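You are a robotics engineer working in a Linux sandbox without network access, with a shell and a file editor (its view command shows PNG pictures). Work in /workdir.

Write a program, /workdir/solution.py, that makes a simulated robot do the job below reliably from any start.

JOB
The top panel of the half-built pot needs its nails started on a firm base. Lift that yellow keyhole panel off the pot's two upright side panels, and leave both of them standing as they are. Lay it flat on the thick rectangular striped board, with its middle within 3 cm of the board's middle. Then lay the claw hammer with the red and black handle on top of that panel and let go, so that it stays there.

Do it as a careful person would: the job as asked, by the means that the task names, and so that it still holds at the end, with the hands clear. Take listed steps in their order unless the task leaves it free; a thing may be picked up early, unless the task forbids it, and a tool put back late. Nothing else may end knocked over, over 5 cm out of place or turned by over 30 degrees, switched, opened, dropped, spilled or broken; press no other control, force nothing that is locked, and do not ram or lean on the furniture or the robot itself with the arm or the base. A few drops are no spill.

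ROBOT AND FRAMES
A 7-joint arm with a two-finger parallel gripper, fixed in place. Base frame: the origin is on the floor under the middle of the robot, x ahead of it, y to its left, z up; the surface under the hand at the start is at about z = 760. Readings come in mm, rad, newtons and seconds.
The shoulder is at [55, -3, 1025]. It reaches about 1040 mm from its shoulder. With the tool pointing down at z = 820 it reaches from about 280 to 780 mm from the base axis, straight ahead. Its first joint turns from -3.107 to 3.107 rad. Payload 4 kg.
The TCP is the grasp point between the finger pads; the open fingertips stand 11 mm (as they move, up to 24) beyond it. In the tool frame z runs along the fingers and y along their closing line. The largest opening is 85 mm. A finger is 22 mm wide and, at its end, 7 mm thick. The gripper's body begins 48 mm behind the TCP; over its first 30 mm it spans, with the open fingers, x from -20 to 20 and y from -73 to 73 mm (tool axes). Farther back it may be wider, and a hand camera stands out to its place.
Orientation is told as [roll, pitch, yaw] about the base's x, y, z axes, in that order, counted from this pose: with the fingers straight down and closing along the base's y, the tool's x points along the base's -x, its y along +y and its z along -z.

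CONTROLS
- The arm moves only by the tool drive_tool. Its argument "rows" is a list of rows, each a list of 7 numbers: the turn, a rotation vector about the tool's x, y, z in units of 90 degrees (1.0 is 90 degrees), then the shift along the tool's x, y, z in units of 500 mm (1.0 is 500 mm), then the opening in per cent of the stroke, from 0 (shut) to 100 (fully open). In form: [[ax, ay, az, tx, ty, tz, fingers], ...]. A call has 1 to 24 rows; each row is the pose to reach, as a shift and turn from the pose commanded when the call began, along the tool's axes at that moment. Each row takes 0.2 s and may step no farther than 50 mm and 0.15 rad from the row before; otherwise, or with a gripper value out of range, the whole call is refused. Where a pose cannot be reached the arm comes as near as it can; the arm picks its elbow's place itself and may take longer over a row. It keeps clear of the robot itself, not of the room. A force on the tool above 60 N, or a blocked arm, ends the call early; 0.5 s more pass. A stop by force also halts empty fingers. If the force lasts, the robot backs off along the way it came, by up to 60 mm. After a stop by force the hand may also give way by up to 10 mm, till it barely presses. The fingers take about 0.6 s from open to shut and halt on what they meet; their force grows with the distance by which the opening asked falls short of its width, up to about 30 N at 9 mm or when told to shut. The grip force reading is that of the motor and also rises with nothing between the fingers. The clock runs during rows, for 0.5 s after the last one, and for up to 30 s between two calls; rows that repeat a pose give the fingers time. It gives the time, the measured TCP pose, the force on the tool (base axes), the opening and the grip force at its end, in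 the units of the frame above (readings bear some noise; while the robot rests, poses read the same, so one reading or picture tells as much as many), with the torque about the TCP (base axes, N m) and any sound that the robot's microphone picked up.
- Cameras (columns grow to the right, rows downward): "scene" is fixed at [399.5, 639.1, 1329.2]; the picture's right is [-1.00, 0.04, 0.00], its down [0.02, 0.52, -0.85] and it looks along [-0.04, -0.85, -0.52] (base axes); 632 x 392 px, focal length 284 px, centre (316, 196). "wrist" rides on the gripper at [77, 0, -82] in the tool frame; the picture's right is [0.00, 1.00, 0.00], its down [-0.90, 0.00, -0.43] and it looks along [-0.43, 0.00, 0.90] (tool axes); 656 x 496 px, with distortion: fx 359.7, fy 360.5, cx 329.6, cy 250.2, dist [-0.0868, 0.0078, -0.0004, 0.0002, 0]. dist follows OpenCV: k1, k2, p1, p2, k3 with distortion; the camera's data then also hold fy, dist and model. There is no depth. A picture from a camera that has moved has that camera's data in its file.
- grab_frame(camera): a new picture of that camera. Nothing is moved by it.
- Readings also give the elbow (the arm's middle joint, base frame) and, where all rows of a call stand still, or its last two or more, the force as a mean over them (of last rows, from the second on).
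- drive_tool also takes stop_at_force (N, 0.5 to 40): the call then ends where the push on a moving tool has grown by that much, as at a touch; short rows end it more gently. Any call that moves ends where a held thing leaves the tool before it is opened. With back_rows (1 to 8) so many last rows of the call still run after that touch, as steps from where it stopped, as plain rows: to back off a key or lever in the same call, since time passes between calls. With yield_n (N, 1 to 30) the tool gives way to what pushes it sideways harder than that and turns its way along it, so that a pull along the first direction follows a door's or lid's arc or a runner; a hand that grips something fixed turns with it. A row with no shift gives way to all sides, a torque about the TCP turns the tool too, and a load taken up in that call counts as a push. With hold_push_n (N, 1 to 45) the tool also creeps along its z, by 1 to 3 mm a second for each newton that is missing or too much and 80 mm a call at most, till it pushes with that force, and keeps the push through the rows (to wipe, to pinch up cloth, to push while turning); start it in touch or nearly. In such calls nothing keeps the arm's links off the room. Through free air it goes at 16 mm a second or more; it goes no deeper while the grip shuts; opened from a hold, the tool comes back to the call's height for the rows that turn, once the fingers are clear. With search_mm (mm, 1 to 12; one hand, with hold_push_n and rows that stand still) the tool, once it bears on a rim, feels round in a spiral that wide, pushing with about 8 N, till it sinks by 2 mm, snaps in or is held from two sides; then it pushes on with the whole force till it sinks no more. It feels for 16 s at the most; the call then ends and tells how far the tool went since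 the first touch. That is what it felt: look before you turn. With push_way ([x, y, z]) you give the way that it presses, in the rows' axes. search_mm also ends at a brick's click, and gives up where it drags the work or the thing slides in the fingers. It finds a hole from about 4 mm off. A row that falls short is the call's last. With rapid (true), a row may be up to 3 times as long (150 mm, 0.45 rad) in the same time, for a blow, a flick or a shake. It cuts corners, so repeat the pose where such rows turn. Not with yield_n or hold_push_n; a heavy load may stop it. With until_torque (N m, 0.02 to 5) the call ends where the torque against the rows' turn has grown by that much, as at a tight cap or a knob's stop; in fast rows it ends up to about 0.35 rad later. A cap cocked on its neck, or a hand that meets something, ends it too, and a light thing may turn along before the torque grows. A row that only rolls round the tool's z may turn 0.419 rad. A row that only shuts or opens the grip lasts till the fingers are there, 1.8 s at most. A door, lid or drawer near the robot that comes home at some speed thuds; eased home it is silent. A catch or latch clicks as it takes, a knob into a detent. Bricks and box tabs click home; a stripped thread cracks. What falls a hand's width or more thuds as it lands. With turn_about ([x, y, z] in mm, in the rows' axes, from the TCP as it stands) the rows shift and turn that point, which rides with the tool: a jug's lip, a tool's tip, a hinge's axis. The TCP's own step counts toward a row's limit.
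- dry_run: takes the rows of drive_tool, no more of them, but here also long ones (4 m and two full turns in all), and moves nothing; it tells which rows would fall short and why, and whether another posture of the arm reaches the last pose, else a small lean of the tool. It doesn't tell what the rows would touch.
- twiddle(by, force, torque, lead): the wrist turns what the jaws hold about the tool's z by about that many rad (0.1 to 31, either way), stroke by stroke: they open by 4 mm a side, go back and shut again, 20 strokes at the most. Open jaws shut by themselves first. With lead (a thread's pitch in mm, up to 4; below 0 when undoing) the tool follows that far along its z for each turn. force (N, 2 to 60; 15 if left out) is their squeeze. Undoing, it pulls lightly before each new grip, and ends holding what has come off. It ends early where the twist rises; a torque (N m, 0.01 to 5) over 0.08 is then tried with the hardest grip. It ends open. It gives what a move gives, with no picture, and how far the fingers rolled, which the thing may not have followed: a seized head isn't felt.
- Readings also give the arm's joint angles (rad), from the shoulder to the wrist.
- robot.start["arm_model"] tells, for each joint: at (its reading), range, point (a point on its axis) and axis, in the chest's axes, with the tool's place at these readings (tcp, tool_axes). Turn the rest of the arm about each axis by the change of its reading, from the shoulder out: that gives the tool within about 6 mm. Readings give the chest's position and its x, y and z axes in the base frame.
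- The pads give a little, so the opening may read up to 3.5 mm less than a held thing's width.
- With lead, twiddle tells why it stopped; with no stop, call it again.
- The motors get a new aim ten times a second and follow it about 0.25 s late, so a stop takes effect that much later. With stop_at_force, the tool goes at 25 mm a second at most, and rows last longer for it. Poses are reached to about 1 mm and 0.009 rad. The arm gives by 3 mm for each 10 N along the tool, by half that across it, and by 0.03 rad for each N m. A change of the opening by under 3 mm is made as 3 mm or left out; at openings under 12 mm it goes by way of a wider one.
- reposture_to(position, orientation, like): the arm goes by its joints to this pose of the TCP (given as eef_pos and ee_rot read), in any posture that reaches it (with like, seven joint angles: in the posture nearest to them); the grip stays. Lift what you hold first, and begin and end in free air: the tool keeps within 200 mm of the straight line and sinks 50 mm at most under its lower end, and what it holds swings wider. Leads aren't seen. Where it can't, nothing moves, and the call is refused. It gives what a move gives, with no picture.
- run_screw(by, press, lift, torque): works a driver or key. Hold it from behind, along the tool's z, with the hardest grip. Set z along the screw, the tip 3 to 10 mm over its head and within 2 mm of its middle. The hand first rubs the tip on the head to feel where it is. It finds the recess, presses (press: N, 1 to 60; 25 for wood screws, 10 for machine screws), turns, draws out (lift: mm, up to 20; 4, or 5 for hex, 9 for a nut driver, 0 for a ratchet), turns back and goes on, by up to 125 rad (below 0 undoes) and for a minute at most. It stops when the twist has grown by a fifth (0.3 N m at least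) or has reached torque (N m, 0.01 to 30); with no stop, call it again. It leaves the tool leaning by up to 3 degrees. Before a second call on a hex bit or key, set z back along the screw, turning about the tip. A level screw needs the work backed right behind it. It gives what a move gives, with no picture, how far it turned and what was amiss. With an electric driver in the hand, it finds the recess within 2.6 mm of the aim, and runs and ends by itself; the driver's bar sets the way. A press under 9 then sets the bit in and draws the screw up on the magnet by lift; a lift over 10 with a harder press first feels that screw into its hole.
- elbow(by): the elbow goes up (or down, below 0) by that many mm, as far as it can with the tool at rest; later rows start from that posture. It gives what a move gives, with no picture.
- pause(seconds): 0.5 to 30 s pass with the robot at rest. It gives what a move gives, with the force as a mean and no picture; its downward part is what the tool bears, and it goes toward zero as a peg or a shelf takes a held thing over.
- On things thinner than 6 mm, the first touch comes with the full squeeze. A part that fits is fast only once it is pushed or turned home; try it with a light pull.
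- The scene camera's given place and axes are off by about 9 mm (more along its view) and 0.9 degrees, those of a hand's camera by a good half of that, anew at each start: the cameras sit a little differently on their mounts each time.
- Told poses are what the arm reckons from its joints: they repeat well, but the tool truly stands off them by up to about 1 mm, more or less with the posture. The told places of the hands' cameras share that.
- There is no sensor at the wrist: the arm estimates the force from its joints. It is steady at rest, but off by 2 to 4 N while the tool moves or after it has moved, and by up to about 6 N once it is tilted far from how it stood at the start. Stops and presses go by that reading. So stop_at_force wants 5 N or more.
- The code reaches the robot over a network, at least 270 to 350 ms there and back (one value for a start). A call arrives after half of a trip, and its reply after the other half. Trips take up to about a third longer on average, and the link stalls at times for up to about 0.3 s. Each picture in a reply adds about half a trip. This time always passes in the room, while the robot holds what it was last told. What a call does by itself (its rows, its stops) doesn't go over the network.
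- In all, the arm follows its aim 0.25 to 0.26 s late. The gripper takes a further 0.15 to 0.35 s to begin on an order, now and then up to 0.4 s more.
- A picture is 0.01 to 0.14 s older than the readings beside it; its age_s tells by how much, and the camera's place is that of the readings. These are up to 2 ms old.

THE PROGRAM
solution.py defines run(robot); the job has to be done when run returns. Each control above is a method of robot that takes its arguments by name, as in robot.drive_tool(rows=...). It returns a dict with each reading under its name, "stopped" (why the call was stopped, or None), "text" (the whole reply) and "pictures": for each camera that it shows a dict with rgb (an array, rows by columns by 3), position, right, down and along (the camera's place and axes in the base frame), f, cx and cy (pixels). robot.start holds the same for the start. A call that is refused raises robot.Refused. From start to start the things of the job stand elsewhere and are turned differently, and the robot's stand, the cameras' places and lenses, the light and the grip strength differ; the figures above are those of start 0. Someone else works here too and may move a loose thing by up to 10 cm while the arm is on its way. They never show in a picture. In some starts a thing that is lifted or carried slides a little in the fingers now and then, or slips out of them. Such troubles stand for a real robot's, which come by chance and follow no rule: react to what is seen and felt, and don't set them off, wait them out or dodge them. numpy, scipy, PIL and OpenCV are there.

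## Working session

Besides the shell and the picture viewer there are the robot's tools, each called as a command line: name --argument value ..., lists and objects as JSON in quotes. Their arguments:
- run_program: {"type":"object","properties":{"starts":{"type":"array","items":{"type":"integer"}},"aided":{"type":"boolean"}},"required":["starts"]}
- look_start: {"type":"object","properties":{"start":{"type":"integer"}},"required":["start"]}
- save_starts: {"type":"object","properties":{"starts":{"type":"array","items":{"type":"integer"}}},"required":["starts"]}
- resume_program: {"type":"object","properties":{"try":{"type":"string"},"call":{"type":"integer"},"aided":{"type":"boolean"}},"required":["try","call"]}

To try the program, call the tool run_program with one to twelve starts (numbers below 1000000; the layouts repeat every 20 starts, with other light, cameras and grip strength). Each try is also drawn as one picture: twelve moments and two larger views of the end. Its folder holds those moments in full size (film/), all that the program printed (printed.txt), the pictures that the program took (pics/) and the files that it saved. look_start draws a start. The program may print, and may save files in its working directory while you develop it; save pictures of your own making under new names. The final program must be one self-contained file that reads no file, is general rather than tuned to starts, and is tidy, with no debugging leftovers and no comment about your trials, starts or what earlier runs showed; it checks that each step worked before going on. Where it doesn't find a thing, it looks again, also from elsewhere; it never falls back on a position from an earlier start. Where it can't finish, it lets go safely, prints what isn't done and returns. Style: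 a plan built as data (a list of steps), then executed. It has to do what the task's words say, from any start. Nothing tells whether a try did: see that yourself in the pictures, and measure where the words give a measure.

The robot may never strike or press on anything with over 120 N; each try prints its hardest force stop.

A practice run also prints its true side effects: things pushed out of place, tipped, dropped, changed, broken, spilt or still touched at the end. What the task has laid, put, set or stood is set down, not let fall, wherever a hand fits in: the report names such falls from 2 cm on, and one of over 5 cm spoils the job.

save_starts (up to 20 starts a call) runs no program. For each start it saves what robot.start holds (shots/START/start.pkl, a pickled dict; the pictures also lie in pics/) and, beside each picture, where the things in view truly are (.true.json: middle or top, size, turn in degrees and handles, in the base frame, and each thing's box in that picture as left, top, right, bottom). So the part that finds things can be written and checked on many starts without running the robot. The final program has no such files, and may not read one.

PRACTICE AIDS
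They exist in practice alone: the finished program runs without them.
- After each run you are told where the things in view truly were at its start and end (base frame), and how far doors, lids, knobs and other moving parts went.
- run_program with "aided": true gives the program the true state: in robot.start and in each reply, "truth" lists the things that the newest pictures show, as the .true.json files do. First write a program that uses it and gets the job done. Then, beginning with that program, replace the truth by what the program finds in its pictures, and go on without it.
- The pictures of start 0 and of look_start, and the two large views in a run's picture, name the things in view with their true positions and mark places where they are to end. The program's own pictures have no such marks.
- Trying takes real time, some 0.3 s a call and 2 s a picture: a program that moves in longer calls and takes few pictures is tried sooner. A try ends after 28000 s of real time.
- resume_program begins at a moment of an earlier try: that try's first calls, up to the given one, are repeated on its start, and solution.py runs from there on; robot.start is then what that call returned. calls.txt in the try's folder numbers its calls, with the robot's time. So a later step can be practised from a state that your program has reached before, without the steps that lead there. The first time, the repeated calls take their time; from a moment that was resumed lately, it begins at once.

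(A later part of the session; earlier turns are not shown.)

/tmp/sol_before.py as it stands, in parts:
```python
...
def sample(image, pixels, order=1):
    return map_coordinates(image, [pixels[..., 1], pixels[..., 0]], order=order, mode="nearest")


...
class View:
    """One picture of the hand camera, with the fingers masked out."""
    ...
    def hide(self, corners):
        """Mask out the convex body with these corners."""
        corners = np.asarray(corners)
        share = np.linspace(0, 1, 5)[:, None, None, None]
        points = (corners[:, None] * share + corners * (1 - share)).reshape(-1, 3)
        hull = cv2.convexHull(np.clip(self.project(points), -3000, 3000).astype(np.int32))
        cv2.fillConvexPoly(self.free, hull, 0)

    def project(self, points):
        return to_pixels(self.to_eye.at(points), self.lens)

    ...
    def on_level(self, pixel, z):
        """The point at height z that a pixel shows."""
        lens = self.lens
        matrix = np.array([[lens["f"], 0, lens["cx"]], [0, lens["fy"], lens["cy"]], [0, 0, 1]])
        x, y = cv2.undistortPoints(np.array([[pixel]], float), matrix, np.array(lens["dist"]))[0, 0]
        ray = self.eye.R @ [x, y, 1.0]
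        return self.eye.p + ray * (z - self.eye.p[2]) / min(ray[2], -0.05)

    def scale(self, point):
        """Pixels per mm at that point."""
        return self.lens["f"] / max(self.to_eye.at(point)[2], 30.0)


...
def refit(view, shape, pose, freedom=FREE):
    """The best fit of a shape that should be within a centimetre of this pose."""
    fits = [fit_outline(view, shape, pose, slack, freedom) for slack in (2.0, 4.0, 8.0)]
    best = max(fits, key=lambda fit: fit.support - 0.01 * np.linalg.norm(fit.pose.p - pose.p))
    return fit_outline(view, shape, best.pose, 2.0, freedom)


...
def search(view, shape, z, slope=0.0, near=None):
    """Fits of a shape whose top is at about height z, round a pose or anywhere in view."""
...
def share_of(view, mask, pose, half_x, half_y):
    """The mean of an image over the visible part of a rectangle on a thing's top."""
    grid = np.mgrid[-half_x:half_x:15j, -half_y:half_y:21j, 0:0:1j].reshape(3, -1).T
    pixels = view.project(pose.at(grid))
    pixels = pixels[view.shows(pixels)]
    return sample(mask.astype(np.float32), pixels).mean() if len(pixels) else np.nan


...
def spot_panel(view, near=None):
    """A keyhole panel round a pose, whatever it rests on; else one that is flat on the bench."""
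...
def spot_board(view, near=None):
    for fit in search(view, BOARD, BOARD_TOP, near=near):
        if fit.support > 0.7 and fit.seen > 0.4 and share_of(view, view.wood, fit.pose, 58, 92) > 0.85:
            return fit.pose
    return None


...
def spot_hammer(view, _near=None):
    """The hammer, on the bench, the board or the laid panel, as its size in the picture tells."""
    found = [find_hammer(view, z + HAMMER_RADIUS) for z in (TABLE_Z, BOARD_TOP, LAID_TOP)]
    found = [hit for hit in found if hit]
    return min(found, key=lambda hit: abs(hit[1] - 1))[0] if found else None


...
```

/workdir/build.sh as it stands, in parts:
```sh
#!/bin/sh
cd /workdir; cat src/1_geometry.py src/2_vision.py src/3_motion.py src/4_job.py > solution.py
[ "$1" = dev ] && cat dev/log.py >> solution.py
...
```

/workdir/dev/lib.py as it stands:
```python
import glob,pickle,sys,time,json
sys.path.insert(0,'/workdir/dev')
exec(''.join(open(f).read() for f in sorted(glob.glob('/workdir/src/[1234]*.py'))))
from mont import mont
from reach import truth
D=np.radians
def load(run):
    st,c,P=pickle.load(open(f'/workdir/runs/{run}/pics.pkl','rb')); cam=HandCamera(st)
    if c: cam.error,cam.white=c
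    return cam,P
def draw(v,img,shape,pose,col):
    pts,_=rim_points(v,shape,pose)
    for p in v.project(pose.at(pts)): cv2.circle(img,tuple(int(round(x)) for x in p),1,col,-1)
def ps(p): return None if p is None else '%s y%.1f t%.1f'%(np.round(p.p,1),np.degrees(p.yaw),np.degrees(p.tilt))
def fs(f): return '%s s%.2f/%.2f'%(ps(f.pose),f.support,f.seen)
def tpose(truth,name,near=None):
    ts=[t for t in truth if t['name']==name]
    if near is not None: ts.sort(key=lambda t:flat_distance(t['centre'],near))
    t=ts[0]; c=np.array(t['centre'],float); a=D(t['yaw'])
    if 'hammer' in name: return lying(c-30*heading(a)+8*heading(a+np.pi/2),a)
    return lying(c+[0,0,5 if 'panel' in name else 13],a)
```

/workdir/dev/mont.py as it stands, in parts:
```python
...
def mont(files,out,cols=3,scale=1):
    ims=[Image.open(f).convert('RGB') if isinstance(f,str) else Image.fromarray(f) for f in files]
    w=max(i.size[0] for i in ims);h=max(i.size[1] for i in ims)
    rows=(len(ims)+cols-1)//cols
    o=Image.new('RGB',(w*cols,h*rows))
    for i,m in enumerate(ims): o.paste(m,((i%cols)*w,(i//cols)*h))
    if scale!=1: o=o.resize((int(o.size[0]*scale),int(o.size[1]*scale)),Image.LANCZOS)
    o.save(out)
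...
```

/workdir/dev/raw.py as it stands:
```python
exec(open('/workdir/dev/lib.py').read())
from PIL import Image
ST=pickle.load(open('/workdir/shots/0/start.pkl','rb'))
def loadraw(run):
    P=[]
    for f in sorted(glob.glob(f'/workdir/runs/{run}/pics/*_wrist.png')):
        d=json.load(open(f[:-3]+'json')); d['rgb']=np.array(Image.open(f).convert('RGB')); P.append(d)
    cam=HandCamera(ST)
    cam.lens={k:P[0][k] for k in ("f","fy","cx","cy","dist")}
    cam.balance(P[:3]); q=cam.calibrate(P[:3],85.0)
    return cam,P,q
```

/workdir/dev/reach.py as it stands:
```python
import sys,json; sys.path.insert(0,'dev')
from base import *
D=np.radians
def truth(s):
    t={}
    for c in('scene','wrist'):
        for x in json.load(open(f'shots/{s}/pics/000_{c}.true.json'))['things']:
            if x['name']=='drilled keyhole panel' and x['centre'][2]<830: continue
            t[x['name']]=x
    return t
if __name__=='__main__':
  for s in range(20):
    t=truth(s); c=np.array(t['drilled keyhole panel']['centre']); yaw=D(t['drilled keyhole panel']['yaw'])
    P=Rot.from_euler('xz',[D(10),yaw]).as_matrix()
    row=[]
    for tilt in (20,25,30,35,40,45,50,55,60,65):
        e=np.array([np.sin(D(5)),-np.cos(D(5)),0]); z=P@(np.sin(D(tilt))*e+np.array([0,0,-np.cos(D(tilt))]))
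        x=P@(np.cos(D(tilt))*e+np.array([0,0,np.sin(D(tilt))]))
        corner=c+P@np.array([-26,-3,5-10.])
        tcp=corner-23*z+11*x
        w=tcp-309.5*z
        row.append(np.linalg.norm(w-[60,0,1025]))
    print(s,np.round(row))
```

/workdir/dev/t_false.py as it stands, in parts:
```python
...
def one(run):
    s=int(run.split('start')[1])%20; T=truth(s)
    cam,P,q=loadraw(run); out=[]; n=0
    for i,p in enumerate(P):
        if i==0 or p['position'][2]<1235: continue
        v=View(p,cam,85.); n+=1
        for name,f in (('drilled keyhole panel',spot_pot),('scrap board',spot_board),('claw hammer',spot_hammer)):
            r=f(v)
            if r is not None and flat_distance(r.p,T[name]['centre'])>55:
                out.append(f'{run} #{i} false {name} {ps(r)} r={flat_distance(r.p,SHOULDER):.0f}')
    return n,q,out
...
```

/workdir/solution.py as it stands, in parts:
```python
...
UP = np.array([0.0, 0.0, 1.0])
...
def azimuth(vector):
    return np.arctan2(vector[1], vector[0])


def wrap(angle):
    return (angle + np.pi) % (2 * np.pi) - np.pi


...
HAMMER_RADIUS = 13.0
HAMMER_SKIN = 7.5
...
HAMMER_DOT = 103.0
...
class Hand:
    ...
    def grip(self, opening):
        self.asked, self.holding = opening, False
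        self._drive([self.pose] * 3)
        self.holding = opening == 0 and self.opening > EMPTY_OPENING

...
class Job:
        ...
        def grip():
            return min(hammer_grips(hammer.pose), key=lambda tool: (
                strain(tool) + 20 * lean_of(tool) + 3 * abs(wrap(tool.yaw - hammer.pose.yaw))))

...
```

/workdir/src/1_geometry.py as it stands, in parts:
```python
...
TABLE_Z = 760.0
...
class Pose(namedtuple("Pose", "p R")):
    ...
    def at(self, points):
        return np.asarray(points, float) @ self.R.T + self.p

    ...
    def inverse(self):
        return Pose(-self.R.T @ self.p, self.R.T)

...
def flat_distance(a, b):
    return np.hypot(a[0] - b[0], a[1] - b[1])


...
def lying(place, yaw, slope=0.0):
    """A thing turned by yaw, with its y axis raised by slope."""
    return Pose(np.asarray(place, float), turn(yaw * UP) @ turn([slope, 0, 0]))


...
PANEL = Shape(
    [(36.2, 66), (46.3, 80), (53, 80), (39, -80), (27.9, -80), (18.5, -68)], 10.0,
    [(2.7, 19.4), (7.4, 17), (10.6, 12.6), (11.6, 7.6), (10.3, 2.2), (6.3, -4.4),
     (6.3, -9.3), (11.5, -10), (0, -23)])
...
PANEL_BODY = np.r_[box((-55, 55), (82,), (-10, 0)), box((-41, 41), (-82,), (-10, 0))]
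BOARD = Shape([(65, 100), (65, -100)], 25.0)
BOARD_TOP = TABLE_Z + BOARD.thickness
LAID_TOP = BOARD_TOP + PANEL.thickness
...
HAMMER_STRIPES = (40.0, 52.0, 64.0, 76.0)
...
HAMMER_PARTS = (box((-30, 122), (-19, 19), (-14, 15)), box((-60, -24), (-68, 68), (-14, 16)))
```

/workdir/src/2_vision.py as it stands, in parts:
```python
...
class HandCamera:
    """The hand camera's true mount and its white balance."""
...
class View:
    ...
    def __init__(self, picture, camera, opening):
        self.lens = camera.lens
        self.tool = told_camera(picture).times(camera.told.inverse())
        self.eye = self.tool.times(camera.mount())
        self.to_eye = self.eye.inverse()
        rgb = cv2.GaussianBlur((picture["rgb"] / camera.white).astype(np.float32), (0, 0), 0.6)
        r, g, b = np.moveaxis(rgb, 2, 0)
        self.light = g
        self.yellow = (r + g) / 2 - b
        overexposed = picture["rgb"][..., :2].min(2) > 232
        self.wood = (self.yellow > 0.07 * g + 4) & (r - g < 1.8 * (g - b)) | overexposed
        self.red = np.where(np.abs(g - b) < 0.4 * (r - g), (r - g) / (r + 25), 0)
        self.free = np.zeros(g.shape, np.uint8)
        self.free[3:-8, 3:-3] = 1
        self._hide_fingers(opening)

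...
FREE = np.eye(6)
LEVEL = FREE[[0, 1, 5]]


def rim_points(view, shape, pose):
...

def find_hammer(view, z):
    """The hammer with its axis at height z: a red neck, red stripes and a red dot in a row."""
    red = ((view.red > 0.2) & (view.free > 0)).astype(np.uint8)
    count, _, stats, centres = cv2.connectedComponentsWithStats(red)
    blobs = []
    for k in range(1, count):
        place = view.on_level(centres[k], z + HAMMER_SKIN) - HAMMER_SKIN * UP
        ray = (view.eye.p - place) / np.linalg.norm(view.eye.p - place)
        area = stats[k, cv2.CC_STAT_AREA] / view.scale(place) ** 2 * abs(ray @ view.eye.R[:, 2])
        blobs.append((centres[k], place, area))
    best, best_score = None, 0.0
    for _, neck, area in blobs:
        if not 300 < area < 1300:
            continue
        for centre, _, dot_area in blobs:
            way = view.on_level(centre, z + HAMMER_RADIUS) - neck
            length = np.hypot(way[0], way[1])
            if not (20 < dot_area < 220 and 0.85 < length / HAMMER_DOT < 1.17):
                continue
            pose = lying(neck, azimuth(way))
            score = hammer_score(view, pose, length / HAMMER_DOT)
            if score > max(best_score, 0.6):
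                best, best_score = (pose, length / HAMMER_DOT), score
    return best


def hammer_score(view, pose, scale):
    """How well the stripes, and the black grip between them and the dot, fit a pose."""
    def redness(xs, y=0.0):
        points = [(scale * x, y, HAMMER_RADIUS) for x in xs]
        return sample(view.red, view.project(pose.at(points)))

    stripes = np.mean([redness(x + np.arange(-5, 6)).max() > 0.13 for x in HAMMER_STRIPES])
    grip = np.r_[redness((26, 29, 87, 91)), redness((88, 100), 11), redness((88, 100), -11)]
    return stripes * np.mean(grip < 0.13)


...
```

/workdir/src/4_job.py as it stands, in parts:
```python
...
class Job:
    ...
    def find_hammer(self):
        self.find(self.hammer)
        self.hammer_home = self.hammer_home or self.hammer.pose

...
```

View /tmp/a241.png

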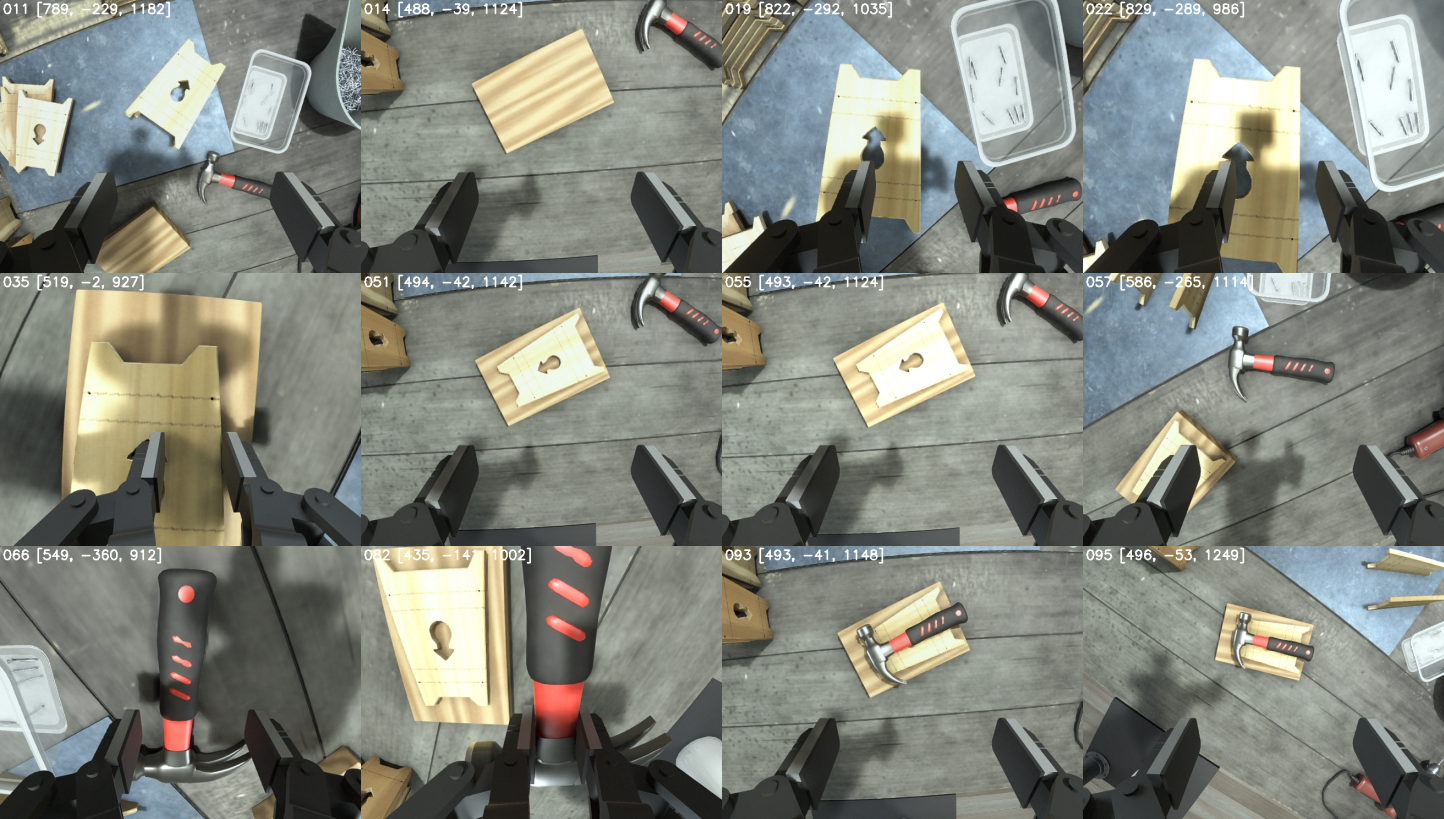

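```bash
cd /workdir && cat > dev/t_241.py <<'EOF'
exec(open('/workdir/dev/raw.py').read())
cam,P,q=loadraw('021_start241'); print(q,cam.error.round(3),cam.white)
ims=[]
panel=lying([515,-47,795],D(-156)); board=lying([510,-35,785],D(22))
ham=None
for i in range(13,21):
    v=View(P[i],cam,85.)
    h=spot_hammer(v); ham=h or ham
    print(i,np.round(P[i]['position']),'hammer',ps(h))
    img=P[i]['rgb'].copy()
    if i<20:
      for z in (TABLE_Z,LAID_TOP): print('    ',z,find_hammer(v,z+13) and round(find_hammer(v,z+13)[1],3))
      if ham:
        for part in HAMMER_PARTS: v.hide(ham.at(part))
        f=refit(v,PANEL,panel); print('   panel refit',fs(f),f.pinned,'spot',ps(spot_panel(v,panel)))
        draw(v,img,PANEL,f.pose,(255,0,0))
        v.hide(panel.at(PANEL_BODY))
        print('   board',[fs(f)+' w%.2f'%share_of(v,v.wood,f.pose,58,92) for f in search(v,BOARD,BOARD_TOP,near=board)[:2]],'spot',ps(spot_board(v,board)))
    ims.append(img)
mont(ims,'/tmp/m.png',4,0.55)
EOF
python3 dev/t_241.py
```

```text
0.8333333333333334 [-6.622e+00  2.683e+00  9.973e+00 -1.300e-02 -1.000e-03 -0.000e+00] [1.00252063 1.02801755 0.96946182]
13 [ 493.  -41. 1148.] hammer None
     760.0 None
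     795.0 None
14 [ 496.  -53. 1249.] hammer None
     760.0 None
     795.0 None
15 [ 495.  -31. 1109.] hammer None
     760.0 None
     795.0 None
16 [ 586. -265. 1113.] hammer None
     760.0 None
     795.0 None
17 [ 586. -276. 1212.] hammer [503.8 -29.4 808. ] y-67.6 t0.0
     760.0 1.081
     795.0 0.993
   panel refit [512.7 -47.  792.8] y-156.4 t1.5 s1.00/0.52 True spot [512.7 -47.  792.8] y-156.4 t1.5
   board ['[507.3 -35.2 785. ] y21.6 t0.0 s1.00/0.52 w1.00', '[507.3 -35.2 785. ] y21.6 t0.0 s1.00/0.52 w1.00'] spot [507.3 -35.2 785. ] y21.6 t0.0
18 [ 500.  -52. 1134.] hammer None
     760.0 None
     795.0 None
   panel refit [513.1 -47.9 793.3] y-156.5 t0.3 s0.98/0.53 True spot [513.1 -47.9 793.3] y-156.5 t0.3
   board ['[507.9 -35.9 785. ] y21.6 t0.0 s1.00/0.73 w1.00', '[462.4 -16.3 785. ] y111.5 t0.0 s0.45/0.77 w0.34'] spot [507.9 -35.9 785. ] y21.6 t0.0
19 [ 491.  -42. 1124.] hammer None
     760.0 None
     795.0 None
   panel refit [513.6 -47.9 792.5] y-156.5 t0.4 s0.98/0.54 True spot [513.6 -47.9 792.5] y-156.5 t0.4
   board ['[508.2 -35.8 785. ] y21.6 t0.0 s1.00/0.73 w1.00', '[462.7 -16.2 785. ] y111.5 t0.0 s0.44/0.77 w0.36'] spot [508.2 -35.8 785. ] y21.6 t0.0
20 [ 745. -214. 1185.] hammer None
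```

View /tmp/m.png

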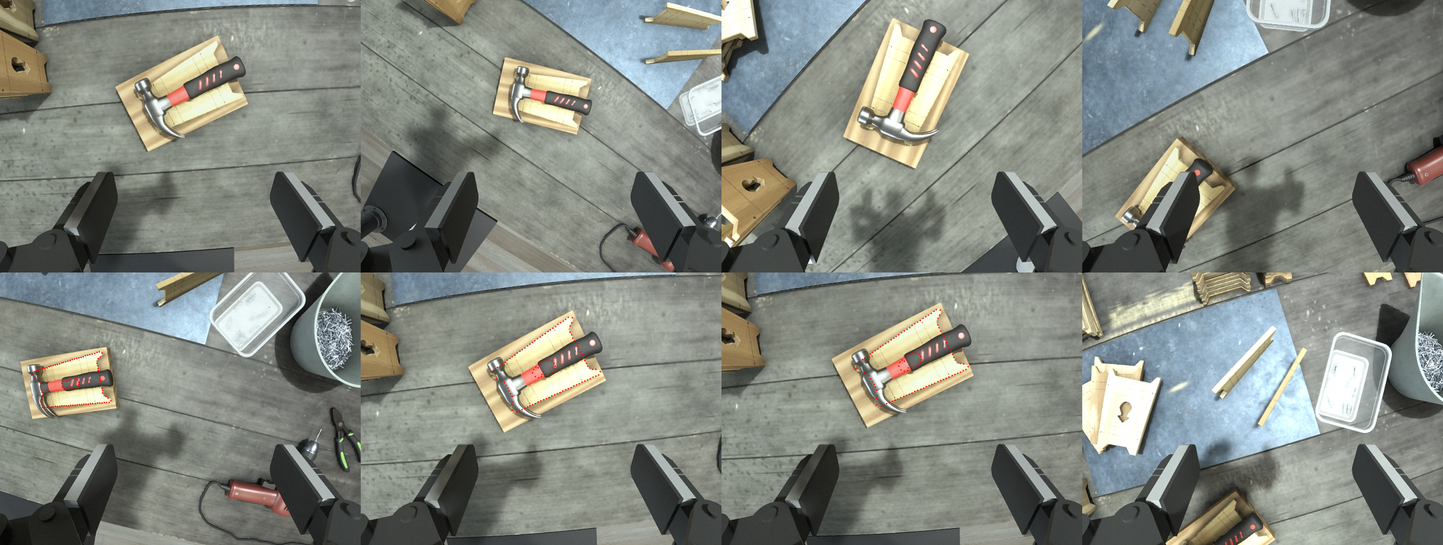

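```bash
cd /workdir && cat > dev/t_241b.py <<'EOF'
exec(open('/workdir/dev/raw.py').read())
cam,P,q=loadraw('021_start241')
H=lying([503.8,-29.4,808],D(-67.6))
rows=[]
for i in (13,14,15,17,18):
    v=View(P[i],cam,85.)
    X,Y=np.meshgrid(np.arange(-70,130,0.4),np.arange(-25,25,0.4))
    px=v.project(H.at(np.dstack([X,Y,np.full(X.shape,11.)]))).astype(np.float32)
    a=cv2.remap(P[i]['rgb'],px,None,cv2.INTER_LINEAR)
    r=cv2.remap(v.red.astype(np.float32),px,None,cv2.INTER_LINEAR)
    b=np.dstack([np.clip(r*600,0,255)]*3).astype(np.uint8); b[r>0.2,0]=255
    rows.append(np.hstack([a,b]))
    d=v.project(H.at([103,0,13])); u,w=int(round(d[0])),int(round(d[1]))
    print(i,'dot rgb',P[i]['rgb'][w,u],'red max',v.red[w-5:w+6,u-5:u+6].max().round(2), 'stripes',[round(float(sample(v.red,v.project(H.at([(x+k,0,13) for k in range(-5,6)]))).max()),2) for x in HAMMER_STRIPES])
    red=((v.red>0.2)&(v.free>0)).astype(np.uint8); n,_,st,c=cv2.connectedComponentsWithStats(red)
    for k in range(1,n):
        pl=v.on_level(c[k],808+7.5); 
        if flat_distance(pl,H.p)<140: print('     ',H.inverse().at(pl).round(0),round(st[k,4]/v.scale(pl)**2))
cv2.imwrite('/tmp/m.png',np.vstack(rows)[...,::-1])
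EOF
python3 dev/t_241b.py
```

```text
13 dot rgb [241 223 221] red max 0.21 stripes [0.31, 0.31, 0.27, 0.19]
      [107.  -2.   8.] 3
      [79.  7.  8.] 10
      [101.  -2.   8.] 1
      [64.  1.  8.] 50
      [52.  1.  8.] 83
      [75. -2.  8.] 12
      [40.  1.  8.] 81
      [1. 1. 8.] 743
14 dot rgb [255 237 232] red max 0.21 stripes [0.29, 0.28, 0.24, 0.18]
      [1. 0. 8.] 753
      [39.  0.  8.] 88
      [51.  1.  8.] 79
      [63.  0.  8.] 46
      [75. -2.  8.] 11
      [100.   1.   8.] 7
15 dot rgb [255 232 227] red max 0.23 stripes [0.33, 0.31, 0.26, 0.15]
      [106.  -2.   8.] 15
      [80.  7.  8.] 8
      [76. -2.  8.] 13
      [66.  6.  8.] 13
      [63. -2.  8.] 32
      [52.  1.  8.] 68
      [40.  1.  8.] 82
      [1. 1. 8.] 727
17 dot rgb [247 138 126] red max 0.41 stripes [0.4, 0.36, 0.36, 0.31]
      [100.   0.   8.] 90
      [73.  1.  8.] 57
      [49.  1.  8.] 94
      [61.  1.  8.] 72
      [37.  1.  8.] 101
      [0. 0. 8.] 648
18 dot rgb [255 240 237] red max 0.23 stripes [0.35, 0.32, 0.26, 0.17]
      [101.  -2.   8.] 8
      [78.  6.  8.] 11
      [63. -0.  8.] 52
      [52.  1.  8.] 76
      [75. -3.  8.] 16
      [40.  1.  8.] 84
      [1. 0. 8.] 740
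```

View /tmp/m.png

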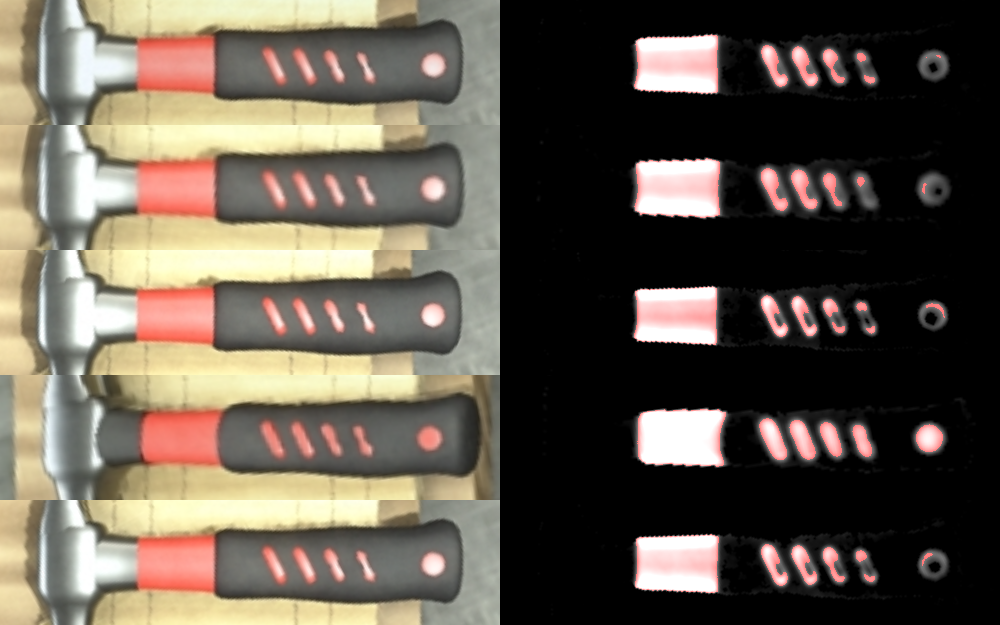

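```bash
cd /workdir && cp solution.py dev/solution_v021.py && python3 - <<'EOF'
p='src/2_vision.py'
s=open(p).read()
a=s.index('def find_hammer(view, z):'); b=s.index('def hammer_score(')
s=s[:a]+'''def blobs(view, mask, z, smallest, largest):
    """Places at height z of a mask's patches whose area, in square mm, lies between these."""
    _, _, stats, centres = cv2.connectedComponentsWithStats(mask * view.free)
    for pixels, centre in zip(stats[1:, cv2.CC_STAT_AREA], centres[1:]):
        place = view.on_level(centre, z)
        ray = (view.eye.p - place) / np.linalg.norm(view.eye.p - place)
        if smallest < pixels / view.scale(place) ** 2 * abs(ray @ view.eye.R[:, 2]) < largest:
            yield place


def find_hammer(view, z):
    """The hammer with its axis at height z: a red neck, red stripes and a dot in a row.

    Glare can turn the red dot white, so it is taken as a bright spot on the black grip.
    """
    best, best_score = None, 0.6
    for neck in blobs(view, view.red > 0.2, z + HAMMER_SKIN, 300, 1300):
        disc = cv2.getStructuringElement(cv2.MORPH_ELLIPSE, (int(16 * view.scale(neck)) | 1,) * 2)
        ground = cv2.morphologyEx(view.red_light, cv2.MORPH_OPEN, disc)
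        for dot in blobs(view, view.red_light > 1.5 * ground + 10, z + HAMMER_RADIUS, 35, 220):
            pose = lying(neck - HAMMER_SKIN * UP, azimuth(dot - neck))
            scale = flat_distance(dot, neck) / HAMMER_DOT
            score = hammer_score(view, pose, scale) if 0.85 < scale < 1.17 else 0.0
            if score > best_score:
                best, best_score = (pose, scale), score
    return best


'''+s[b:]
s=s.replace("        self.light = g\n","        self.light, self.red_light = g, r\n")
open(p,'w').write(s)
EOF
cat > dev/t_ham.py <<'EOF'
exec(open('/workdir/dev/raw.py').read())
import importlib.util, os
spec=importlib.util.spec_from_file_location('old','/workdir/dev/solution_v021.py'); O=importlib.util.module_from_spec(spec); spec.loader.exec_module(O)
from multiprocessing import Pool
os.chdir('/workdir')
def one(run):
    cache=f'/tmp/cam_{run}.pkl'
    P=[]
    for f in sorted(glob.glob(f'/workdir/runs/{run}/pics/*_wrist.png')):
        d=json.load(open(f[:-3]+'json')); d['rgb']=np.array(Image.open(f).convert('RGB')); P.append(d)
    if os.path.exists(cache): cam=HandCamera(ST); cam.lens,cam.error,cam.white=pickle.load(open(cache,'rb'))
    else:
        cam,P,q=loadraw(run); pickle.dump((cam.lens,cam.error,cam.white),open(cache,'wb'))
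    out=[]
    for i,p in enumerate(P):
        if i==0: continue
        v=View(p,cam,85. if p['position'][2]>1050 else 60.)
        t=time.time(); n=spot_hammer(v); t=time.time()-t
        o=O.spot_hammer(v)
        out.append((run,i,p['position'][2],None if o is None else (o.p,o.yaw),None if n is None else (n.p,n.yaw),t))
    return out
if __name__=='__main__':
    runs=[d.split('/')[-1] for pre in sys.argv[1:] for d in sorted(glob.glob(f'/workdir/runs/{pre}_*'))]
    with Pool(2) as p: R=sum(p.map(one,runs),[])
    pickle.dump(R,open('/tmp/ham.pkl','wb'))
    both=[r for r in R if r[3] and r[4]]
    print(len(R),'both',len(both),'old only',sum(1 for r in R if r[3] and not r[4]),'new only',sum(1 for r in R if r[4] and not r[3]),'tmax',max(r[5] for r in R))
    dy=np.array([np.degrees(wrap(r[3][1]-r[4][1])) for r in both]); dp=np.array([np.linalg.norm(r[3][0]-r[4][0]) for r in both])
    print('yaw diff pct',np.percentile(np.abs(dy),[50,90,99,100]).round(2),'pos',np.percentile(dp,[50,90,99,100]).round(2))
    for r in R:
        f=lambda h: h and f'{h[0].round()} {np.degrees(h[1]):.1f}'
        if bool(r[3])!=bool(r[4]) or (r[3] and (abs(wrap(r[3][1]-r[4][1]))>0.02 or np.linalg.norm(r[3][0]-r[4][0])>1)):
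            print(r[0],r[1],round(r[2]),'old',f(r[3]),'new',f(r[4]))
EOF
OMP_NUM_THREADS=1 timeout 570 python3 dev/t_ham.py 016 017 018 019 020 021
```

```text
1046 both 470 old only 10 new only 13 tmax 0.21275949478149414
yaw diff pct [0.08 0.33 0.98 8.08] pos [ 0.    0.   10.04 14.28]
016_start202 12 986 old None new [505. -62. 798.] -168.6
016_start205 20 1133 old [430.  93. 808.] 14.5 new [428.  93. 798.] 14.4
016_start205 21 1125 old [430.  93. 808.] 14.5 new [428.  93. 798.] 14.3
017_start212 10 1094 old [ 212. -740.  773.] -173.2 new [ 209. -726.  773.] -165.1
017_start214 19 1138 old [454. -38. 808.] 11.7 new [453. -38. 798.] 11.5
017_start216 17 1122 old [594. 127. 798.] -75.6 new [594. 126. 808.] -74.6
017_start216 18 1111 old [594. 126. 798.] -76.1 new [594. 126. 808.] -74.7
017_start217 18 996 old [ 556. -123.  773.] -18.1 new None
018_start223 4 1117 old [ 665. -169.  773.] -122.9 new None
018_start223 9 1117 old [ 665. -168.  773.] -122.9 new None
018_start223 12 996 old [463.  96. 773.] -115.1 new None
018_start229 3 1177 old None new [ 636. -211.  773.] 43.6
019_start230 15 1140 old [ 520. -127.  808.] 23.7 new [ 521. -128.  798.] 23.6
019_start231 2 1259 old [ 614. -268.  773.] -123.2 new None
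019_start234 14 988 old None new [ 501. -133.  808.] -166.6
019_start235 9 1132 old [ 611. -218.  773.] -123.4 new None
019_start235 13 997 old None new [461. -27. 808.] 109.6
019_start236 1 1260 old [ 667. -120.  773.] -124.6 new None
019_start238 2 1260 old None new [ 664. -219.  773.] -122.6
020_start250 1 1260 old None new [ 659. -364.  773.] -118.2
020_start255 8 1122 old [ 612. -219.  773.] -123.3 new None
021_start240 4 1168 old None new [ 585. -263.  773.] 42.7
021_start241 2 1260 old None new [ 604. -264.  773.] -118.8
021_start241 13 1148 old None new [505. -30. 808.] -67.5
021_start241 14 1249 old None new [505. -30. 798.] -67.6
021_start241 15 1109 old None new [505. -30. 808.] -67.7
021_start241 18 1134 old None new [505. -30. 808.] -67.6
021_start241 19 1124 old None new [505. -30. 808.] -67.6
021_start243 10 1116 old [ 665. -169.  773.] -122.9 new None
021_start244 13 1142 old [555. 180. 798.] 18.7 new [555. 179. 808.] 18.7
021_start248 1 1260 old [ 612. -367.  773.] -124.5 new None
```

```bash
cd /workdir && python3 - <<'EOF'
p='src/2_vision.py'
s=open(p).read()
a=s.index('def blobs(view'); b=s.index('def hammer_score(')
s=s[:a]+'''def red_patches(view, redness, z, smallest, largest):
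    """Places, at height z, of patches at least so red whose area in square mm is between these."""
    _, _, stats, centres = cv2.connectedComponentsWithStats((view.red > redness) * view.free)
    for pixels, centre in zip(stats[1:, cv2.CC_STAT_AREA], centres[1:]):
        place = view.on_level(centre, z)
        ray = (view.eye.p - place) / np.linalg.norm(view.eye.p - place)
        if smallest < pixels / view.scale(place) ** 2 * abs(ray @ view.eye.R[:, 2]) < largest:
            yield place


def find_hammer(view, z):
    """The hammer with its axis at height z: a red neck, red stripes and a red dot in a row.

    Glare can leave no more of the dot than a faint ring.
    """
    dots = [dot for redness, smallest in ((0.2, 20), (0.07, 40))
            for dot in red_patches(view, redness, z + HAMMER_RADIUS, smallest, 220)]
    best, best_score = None, 0.6
    for neck in red_patches(view, 0.2, z + HAMMER_SKIN, 300, 1300):
        for dot in dots:
            pose = lying(neck - HAMMER_SKIN * UP, azimuth(dot - neck))
            scale = flat_distance(dot, neck) / HAMMER_DOT
            score = hammer_score(view, pose, scale) if 0.85 < scale < 1.17 else 0.0
            if score > best_score:
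                best, best_score = (pose, scale), score
    return best


'''+s[b:]
s=s.replace("        self.light, self.red_light = g, r\n","        self.light = g\n")
open(p,'w').write(s)
EOF
OMP_NUM_THREADS=1 timeout 570 python3 dev/t_ham.py 016 017 018 019 020 021
```

```text
1046 both 480 old only 0 new only 10 tmax 0.018934011459350586
yaw diff pct [0.   0.   0.   7.94] pos [ 0.    0.    0.   14.28]
017_start212 10 1094 old [ 212. -740.  773.] -173.2 new [ 209. -726.  773.] -165.3
017_start215 12 988 old None new [447. -28. 808.] 99.0
019_start238 2 1260 old None new [ 664. -219.  773.] -122.5
020_start250 1 1260 old None new [ 659. -364.  773.] -117.5
020_start255 12 989 old None new [449. -28. 808.] 101.0
021_start241 2 1260 old None new [ 604. -264.  773.] -118.7
021_start241 13 1148 old None new [505. -30. 808.] -67.6
021_start241 14 1249 old None new [505. -30. 798.] -67.6
021_start241 15 1109 old None new [505. -30. 808.] -67.9
021_start241 18 1134 old None new [505. -30. 808.] -67.7
021_start241 19 1124 old None new [505. -30. 808.] -67.7
```

```bash
cd /workdir && cat > dev/t_hview.py <<'EOF'
exec(open('/workdir/dev/raw.py').read())
import os; os.chdir('/workdir')
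rows=[]
for a in sys.argv[1:]:
  run,ids=a.split(':')
  fs_=sorted(glob.glob(f'/workdir/runs/{run}/pics/*_wrist.png'))
  cam=HandCamera(ST); cam.lens,cam.error,cam.white=pickle.load(open(f'/tmp/cam_{run}.pkl','rb'))
  t=truth(int(run.split('start')[1])%20)['claw hammer']; H=tpose([t],'claw hammer')
  for i in map(int,ids.split(',')):
    f=fs_[i]; d=json.load(open(f[:-3]+'json')); d['rgb']=np.array(Image.open(f).convert('RGB'))
    v=View(d,cam,85. if d['position'][2]>1050 else 60.)
    X,Y=np.meshgrid(np.arange(-70,130,0.4),np.arange(-25,25,0.4))
    px=v.project(H.at(np.dstack([X,Y,np.full(X.shape,11.)]))).astype(np.float32)
    a=cv2.remap(d['rgb'],px,None,cv2.INTER_LINEAR)
    r=cv2.remap((v.red*v.free).astype(np.float32),px,None,cv2.INTER_LINEAR)
    b=np.dstack([np.clip(r*400,0,255)]*3).astype(np.uint8); b[r>0.2,0]=255; b[(r>0.07)&(r<=0.2),2]=255
    h=spot_hammer(v)
    cv2.putText(a,f'{run[9:]} #{i} z{d["position"][2]:.0f} '+('none' if h is None else str(H.inverse().at(h.p).round())+' %.1f'%np.degrees(wrap(h.yaw-H.yaw))),(3,14),0,0.5,(255,255,0),1)
    rows.append(np.hstack([a,b]))
cv2.imwrite('/tmp/m.png',np.vstack(rows)[...,::-1])
EOF
python3 dev/t_hview.py 017_start212:10,11,12 020_start250:1 021_start241:2 019_start238:2; python3 - <<'EOF'
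exec(open('/workdir/dev/raw.py').read())
import os; os.chdir('/workdir')
R=pickle.load(open('/tmp/ham.pkl','rb'))
E=[]
for run,i,z,o,n,t in R:
    if not n: continue
    H=tpose([truth(int(run.split('start')[1])%20)['claw hammer']],'claw hammer')
    e=H.inverse().at(n[0])
    if np.hypot(e[0],e[1])<40: E.append((run,i,z,e,np.degrees(wrap(n[1]-H.yaw))))
for lo,hi in ((0,950),(950,1200),(1200,2000)):
    S=[e for e in E if lo<e[2]<hi]
    print(lo,hi,len(S),'|y| pct',np.percentile([abs(e[3][1]) for e in S],[50,90,100]).round(1),'|x|',np.percentile([abs(e[3][0]) for e in S],[50,90,100]).round(1),'yaw',np.percentile([abs(e[4]) for e in S],[50,90,100]).round(1))
    for e in S:
        if abs(e[3][1])>4.5 or abs(e[4])>3 or e[3][2]>1: print('   ',e[0],e[1],round(e[2]),e[3].round(1),round(e[4],1))
EOF
```

```text
0 950 60 |y| pct [1.4 2.2 2.7] |x| [1.3 2.4 4.5] yaw [0.8 1.4 2.2]
950 1200 120 |y| pct [ 1.3  4.8 12.5] |x| [1.9 3.2 9. ] yaw [0.7 1.7 5.5]
    016_start201 8 1123 [ 2.  -5.8  0. ] 1.0
    016_start207 13 1093 [ 1.2 -6.7  0. ] 2.4
    017_start212 10 1094 [ 1.  -4.7  0. ] 2.7
    017_start216 13 1100 [ 0.  -6.1  0. ] 2.4
    018_start221 8 1120 [ 0.7 -5.9  0. ] 1.5
    020_start250 10 1098 [ 1.4 -6.4  0. ] 2.8
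    020_start253 4 1112 [ 2.3 -4.6  0. ] 1.2
    020_start253 8 1123 [ 1.9 -4.7  0. ] 1.1
    020_start253 9 1111 [ 2.  -4.8  0. ] 1.2
    020_start254 12 1098 [ 3.1 -6.3  0. ] 2.9
    021_start241 8 1142 [  3.2 -12.5   0. ] 5.4
    021_start241 10 1114 [ 3.3 -9.2  0. ] 2.7
    021_start244 4 1119 [ 4.2 -4.9  0. ] 1.0
    021_start244 8 1130 [ 3.9 -4.7  0. ] 0.9
    021_start244 9 1119 [ 4.  -5.2  0. ] 1.0
    021_start248 10 1098 [2.8 7.1 0. ] -5.5
    021_start249 12 1107 [ 0.3 -4.8  0. ] 2.5
1200 2000 108 |y| pct [ 1.7  4.3 11.9] |x| [2.  3.7 4.4] yaw [0.7 1.6 5.5]
    017_start216 4 1255 [-1.2 -9.   0. ] 4.2
    017_start218 1 1260 [ 0.4 -5.   0. ] 1.3
    019_start237 2 1260 [ 3.3 -5.6  0. ] 0.7
    020_start250 1 1260 [ 0.9 -7.5  0. ] 5.5
    020_start252 2 1260 [ 1.6 -4.2  0. ] 3.1
    020_start254 3 1254 [ 3.5 -6.9  0. ] 4.9
    020_start254 4 1253 [ 4.4 10.2  0. ] -5.5
    020_start258 3 1264 [ 1.5 -3.5  0. ] 4.1
    021_start241 1 1259 [ 4.3 -9.2  0. ] 2.1
    021_start241 2 1260 [  4.4 -11.9   0. ] 4.3
    021_start245 2 1259 [ 2.9 -4.7  0. ] -0.1
    021_start249 11 1265 [-0.9 -6.4  0. ] 4.8
```

View /tmp/m.png

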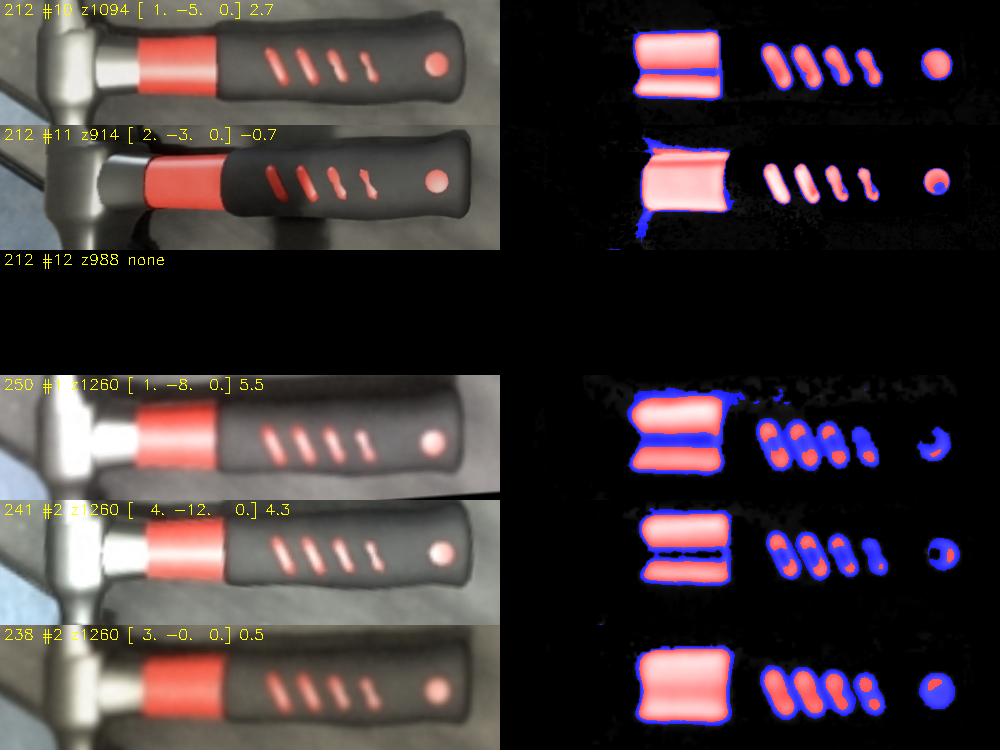

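```bash
cd /workdir && python3 - <<'EOF'
p='src/2_vision.py'
s=open(p).read()
a=s.index('def red_patches(view'); b=s.index('    for pixels, centre in zip(stats[1:')
s=s[:a]+'''def red_patches(view, redness, z, smallest, largest):
    """Places, at height z, of red patches of so many square mm; streaks of glare are bridged."""
    size = int(GLARE_WIDTH * view.scale(view.on_level((330, 250), z))) | 1
    disc = cv2.getStructuringElement(cv2.MORPH_ELLIPSE, (size, size))
    mask = cv2.morphologyEx((view.red > redness) * view.free, cv2.MORPH_CLOSE, disc)
    _, _, stats, centres = cv2.connectedComponentsWithStats(mask)
'''+s[b:]
s=s.replace('''LEVEL = FREE[[0, 1, 5]]
''','''LEVEL = FREE[[0, 1, 5]]
GLARE_WIDTH = 9.0
''')
open(p,'w').write(s)
EOF
cat > dev/t_hacc.py <<'EOF'
exec(open('/workdir/dev/raw.py').read())
import os; os.chdir('/workdir')
R=pickle.load(open('/tmp/ham.pkl','rb'))
E=[]
for run,i,z,o,n,t in R:
    if not n: continue
    T=truth(int(run.split('start')[1])%20)
    H=tpose([T['claw hammer']],'claw hammer')
    e=H.inverse().at(n[0])
    if np.hypot(e[0],e[1])<40: E.append((run,i,z,e,np.degrees(wrap(n[1]-H.yaw))))
    elif flat_distance(n[0],T['scrap board']['centre'])>35 or n[0][2]<790: print('elsewhere',run,i,round(z),n[0].round())
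for lo,hi in ((0,950),(950,1200),(1200,2000)):
    S=[e for e in E if lo<e[2]<hi]
    print(lo,hi,len(S),'|y| pct',np.percentile([abs(e[3][1]) for e in S],[50,90,100]).round(1),'|x|',np.percentile([abs(e[3][0]) for e in S],[50,90,100]).round(1),'yaw',np.percentile([abs(e[4]) for e in S],[50,90,100]).round(1))
    for e in S:
        if abs(e[3][1])>5.5 or abs(e[4])>3 or e[3][2]>1: print('   ',e[0],e[1],round(e[2]),e[3].round(1),round(e[4],1))
EOF
OMP_NUM_THREADS=1 timeout 570 python3 dev/t_ham.py 016 017 018 019 020 021 > /tmp/o.txt; head -2 /tmp/o.txt; grep None /tmp/o.txt; python3 dev/t_hacc.py
```

```text
1046 both 480 old only 0 new only 12 tmax 0.06446003913879395
yaw diff pct [0.   0.3  3.89 4.83] pos [ 0.    0.17  7.61 10.04]
016_start201 9 1112 old None new [ 610. -266.  773.] -122.5
017_start215 12 988 old None new [442. -21. 773.] -66.5
018_start221 9 1107 old None new [ 611. -265.  773.] -122.6
018_start229 8 1134 old None new [ 654. -168.  773.] -118.3
019_start238 2 1260 old None new [ 664. -219.  773.] -122.5
020_start250 1 1260 old None new [ 665. -368.  773.] -121.7
021_start241 2 1260 old None new [ 609. -268.  773.] -122.5
021_start241 13 1148 old None new [505. -30. 808.] -67.6
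021_start241 14 1249 old None new [505. -30. 798.] -67.6
021_start241 15 1109 old None new [505. -30. 808.] -67.8
021_start241 18 1134 old None new [505. -30. 808.] -67.6
021_start241 19 1124 old None new [505. -30. 808.] -67.6
elsewhere 016_start201 16 1168 [488.  -1. 773.]
elsewhere 016_start203 15 997 [487. 102. 773.]
elsewhere 017_start215 12 988 [442. -21. 773.]
elsewhere 017_start217 18 996 [ 556. -123.  773.]
elsewhere 018_start222 12 993 [499. -69. 773.]
elsewhere 018_start223 12 996 [463.  96. 773.]
elsewhere 019_start236 16 1178 [580. 136. 773.]
elsewhere 019_start237 12 996 [ 548. -132.  773.]
elsewhere 020_start256 14 998 [496.  89. 773.]
0 950 60 |y| pct [1.4 2.3 2.8] |x| [1.4 2.6 4.5] yaw [0.8 1.  1.3]
950 1200 123 |y| pct [1.2 4.3 9.3] |x| [1.9 3.2 9. ] yaw [0.7 1.5 4.7]
    016_start201 8 1123 [ 2.  -5.8  0. ] 1.0
    016_start201 9 1112 [ 1.9 -6.   0. ] 0.5
    018_start221 8 1120 [ 0.7 -5.9  0. ] 1.6
    018_start221 9 1107 [ 0.7 -5.9  0. ] 0.4
    018_start229 8 1134 [ 7.4 -9.3  0. ] 4.7
    021_start241 8 1142 [ 3.9 -5.8  0. ] 1.7
1200 2000 108 |y| pct [1.6 3.4 5.6] |x| [1.9 3.7 4.8] yaw [0.7 1.4 2.2]
    019_start237 2 1260 [ 3.3 -5.6  0. ] 0.7
```

```bash
cd /workdir && python3 - <<'EOF'
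import glob,json,sys,numpy as np
sys.path.insert(0,'dev')
from reach import truth
from collections import Counter
C=Counter()
for run in sorted(sum((glob.glob(f'runs/{r}_start*') for r in '016 017 018 019 020 021'.split()),[])):
    T=truth(int(run.split('start')[1])%20)
    tg={'P':T['drilled keyhole panel']['centre'],'B':T['scrap board']['centre'],'H':T['claw hammer']['centre']}
    s=[]
    for f in sorted(glob.glob(run+'/pics/*_wrist.png'))[1:]:
        d=json.load(open(f[:-3]+'json')); p=np.array(d['position'])
        k=min(tg,key=lambda k:np.hypot(*(np.array(tg[k])[:2]-p[:2])))
        if 1240<p[2]<1275 : s.append('o')
        elif p[2]<1060: s.append(k.lower())
        else: s.append(k)
    s=''.join(s); key=s.replace('o','')
    C[key]+=1
    if key!='PBppbBBHhbBBBP': print(run[5:],s)
print(C.most_common(3))
EOF
```

```text
016_start206 ooPBppbBBHhhBBBP
018_start226 ooPBppbBBHhhBBBP
018_start227 ooPBppbBBHhbBBBPH
019_start232 ooPBppbBBbbbBBooHhbBBBP
019_start238 ooPPPPBppbBBHhbBBBP
021_start241 ooPBppbBBHhbBoBHHBBP
021_start246 ooooPBppbBBHhhBBBP
[('PBppbBBHhbBBBP', 53), ('PBppbBBHhhBBBP', 3), ('PBppbBBHhbBBBPH', 1)]
```

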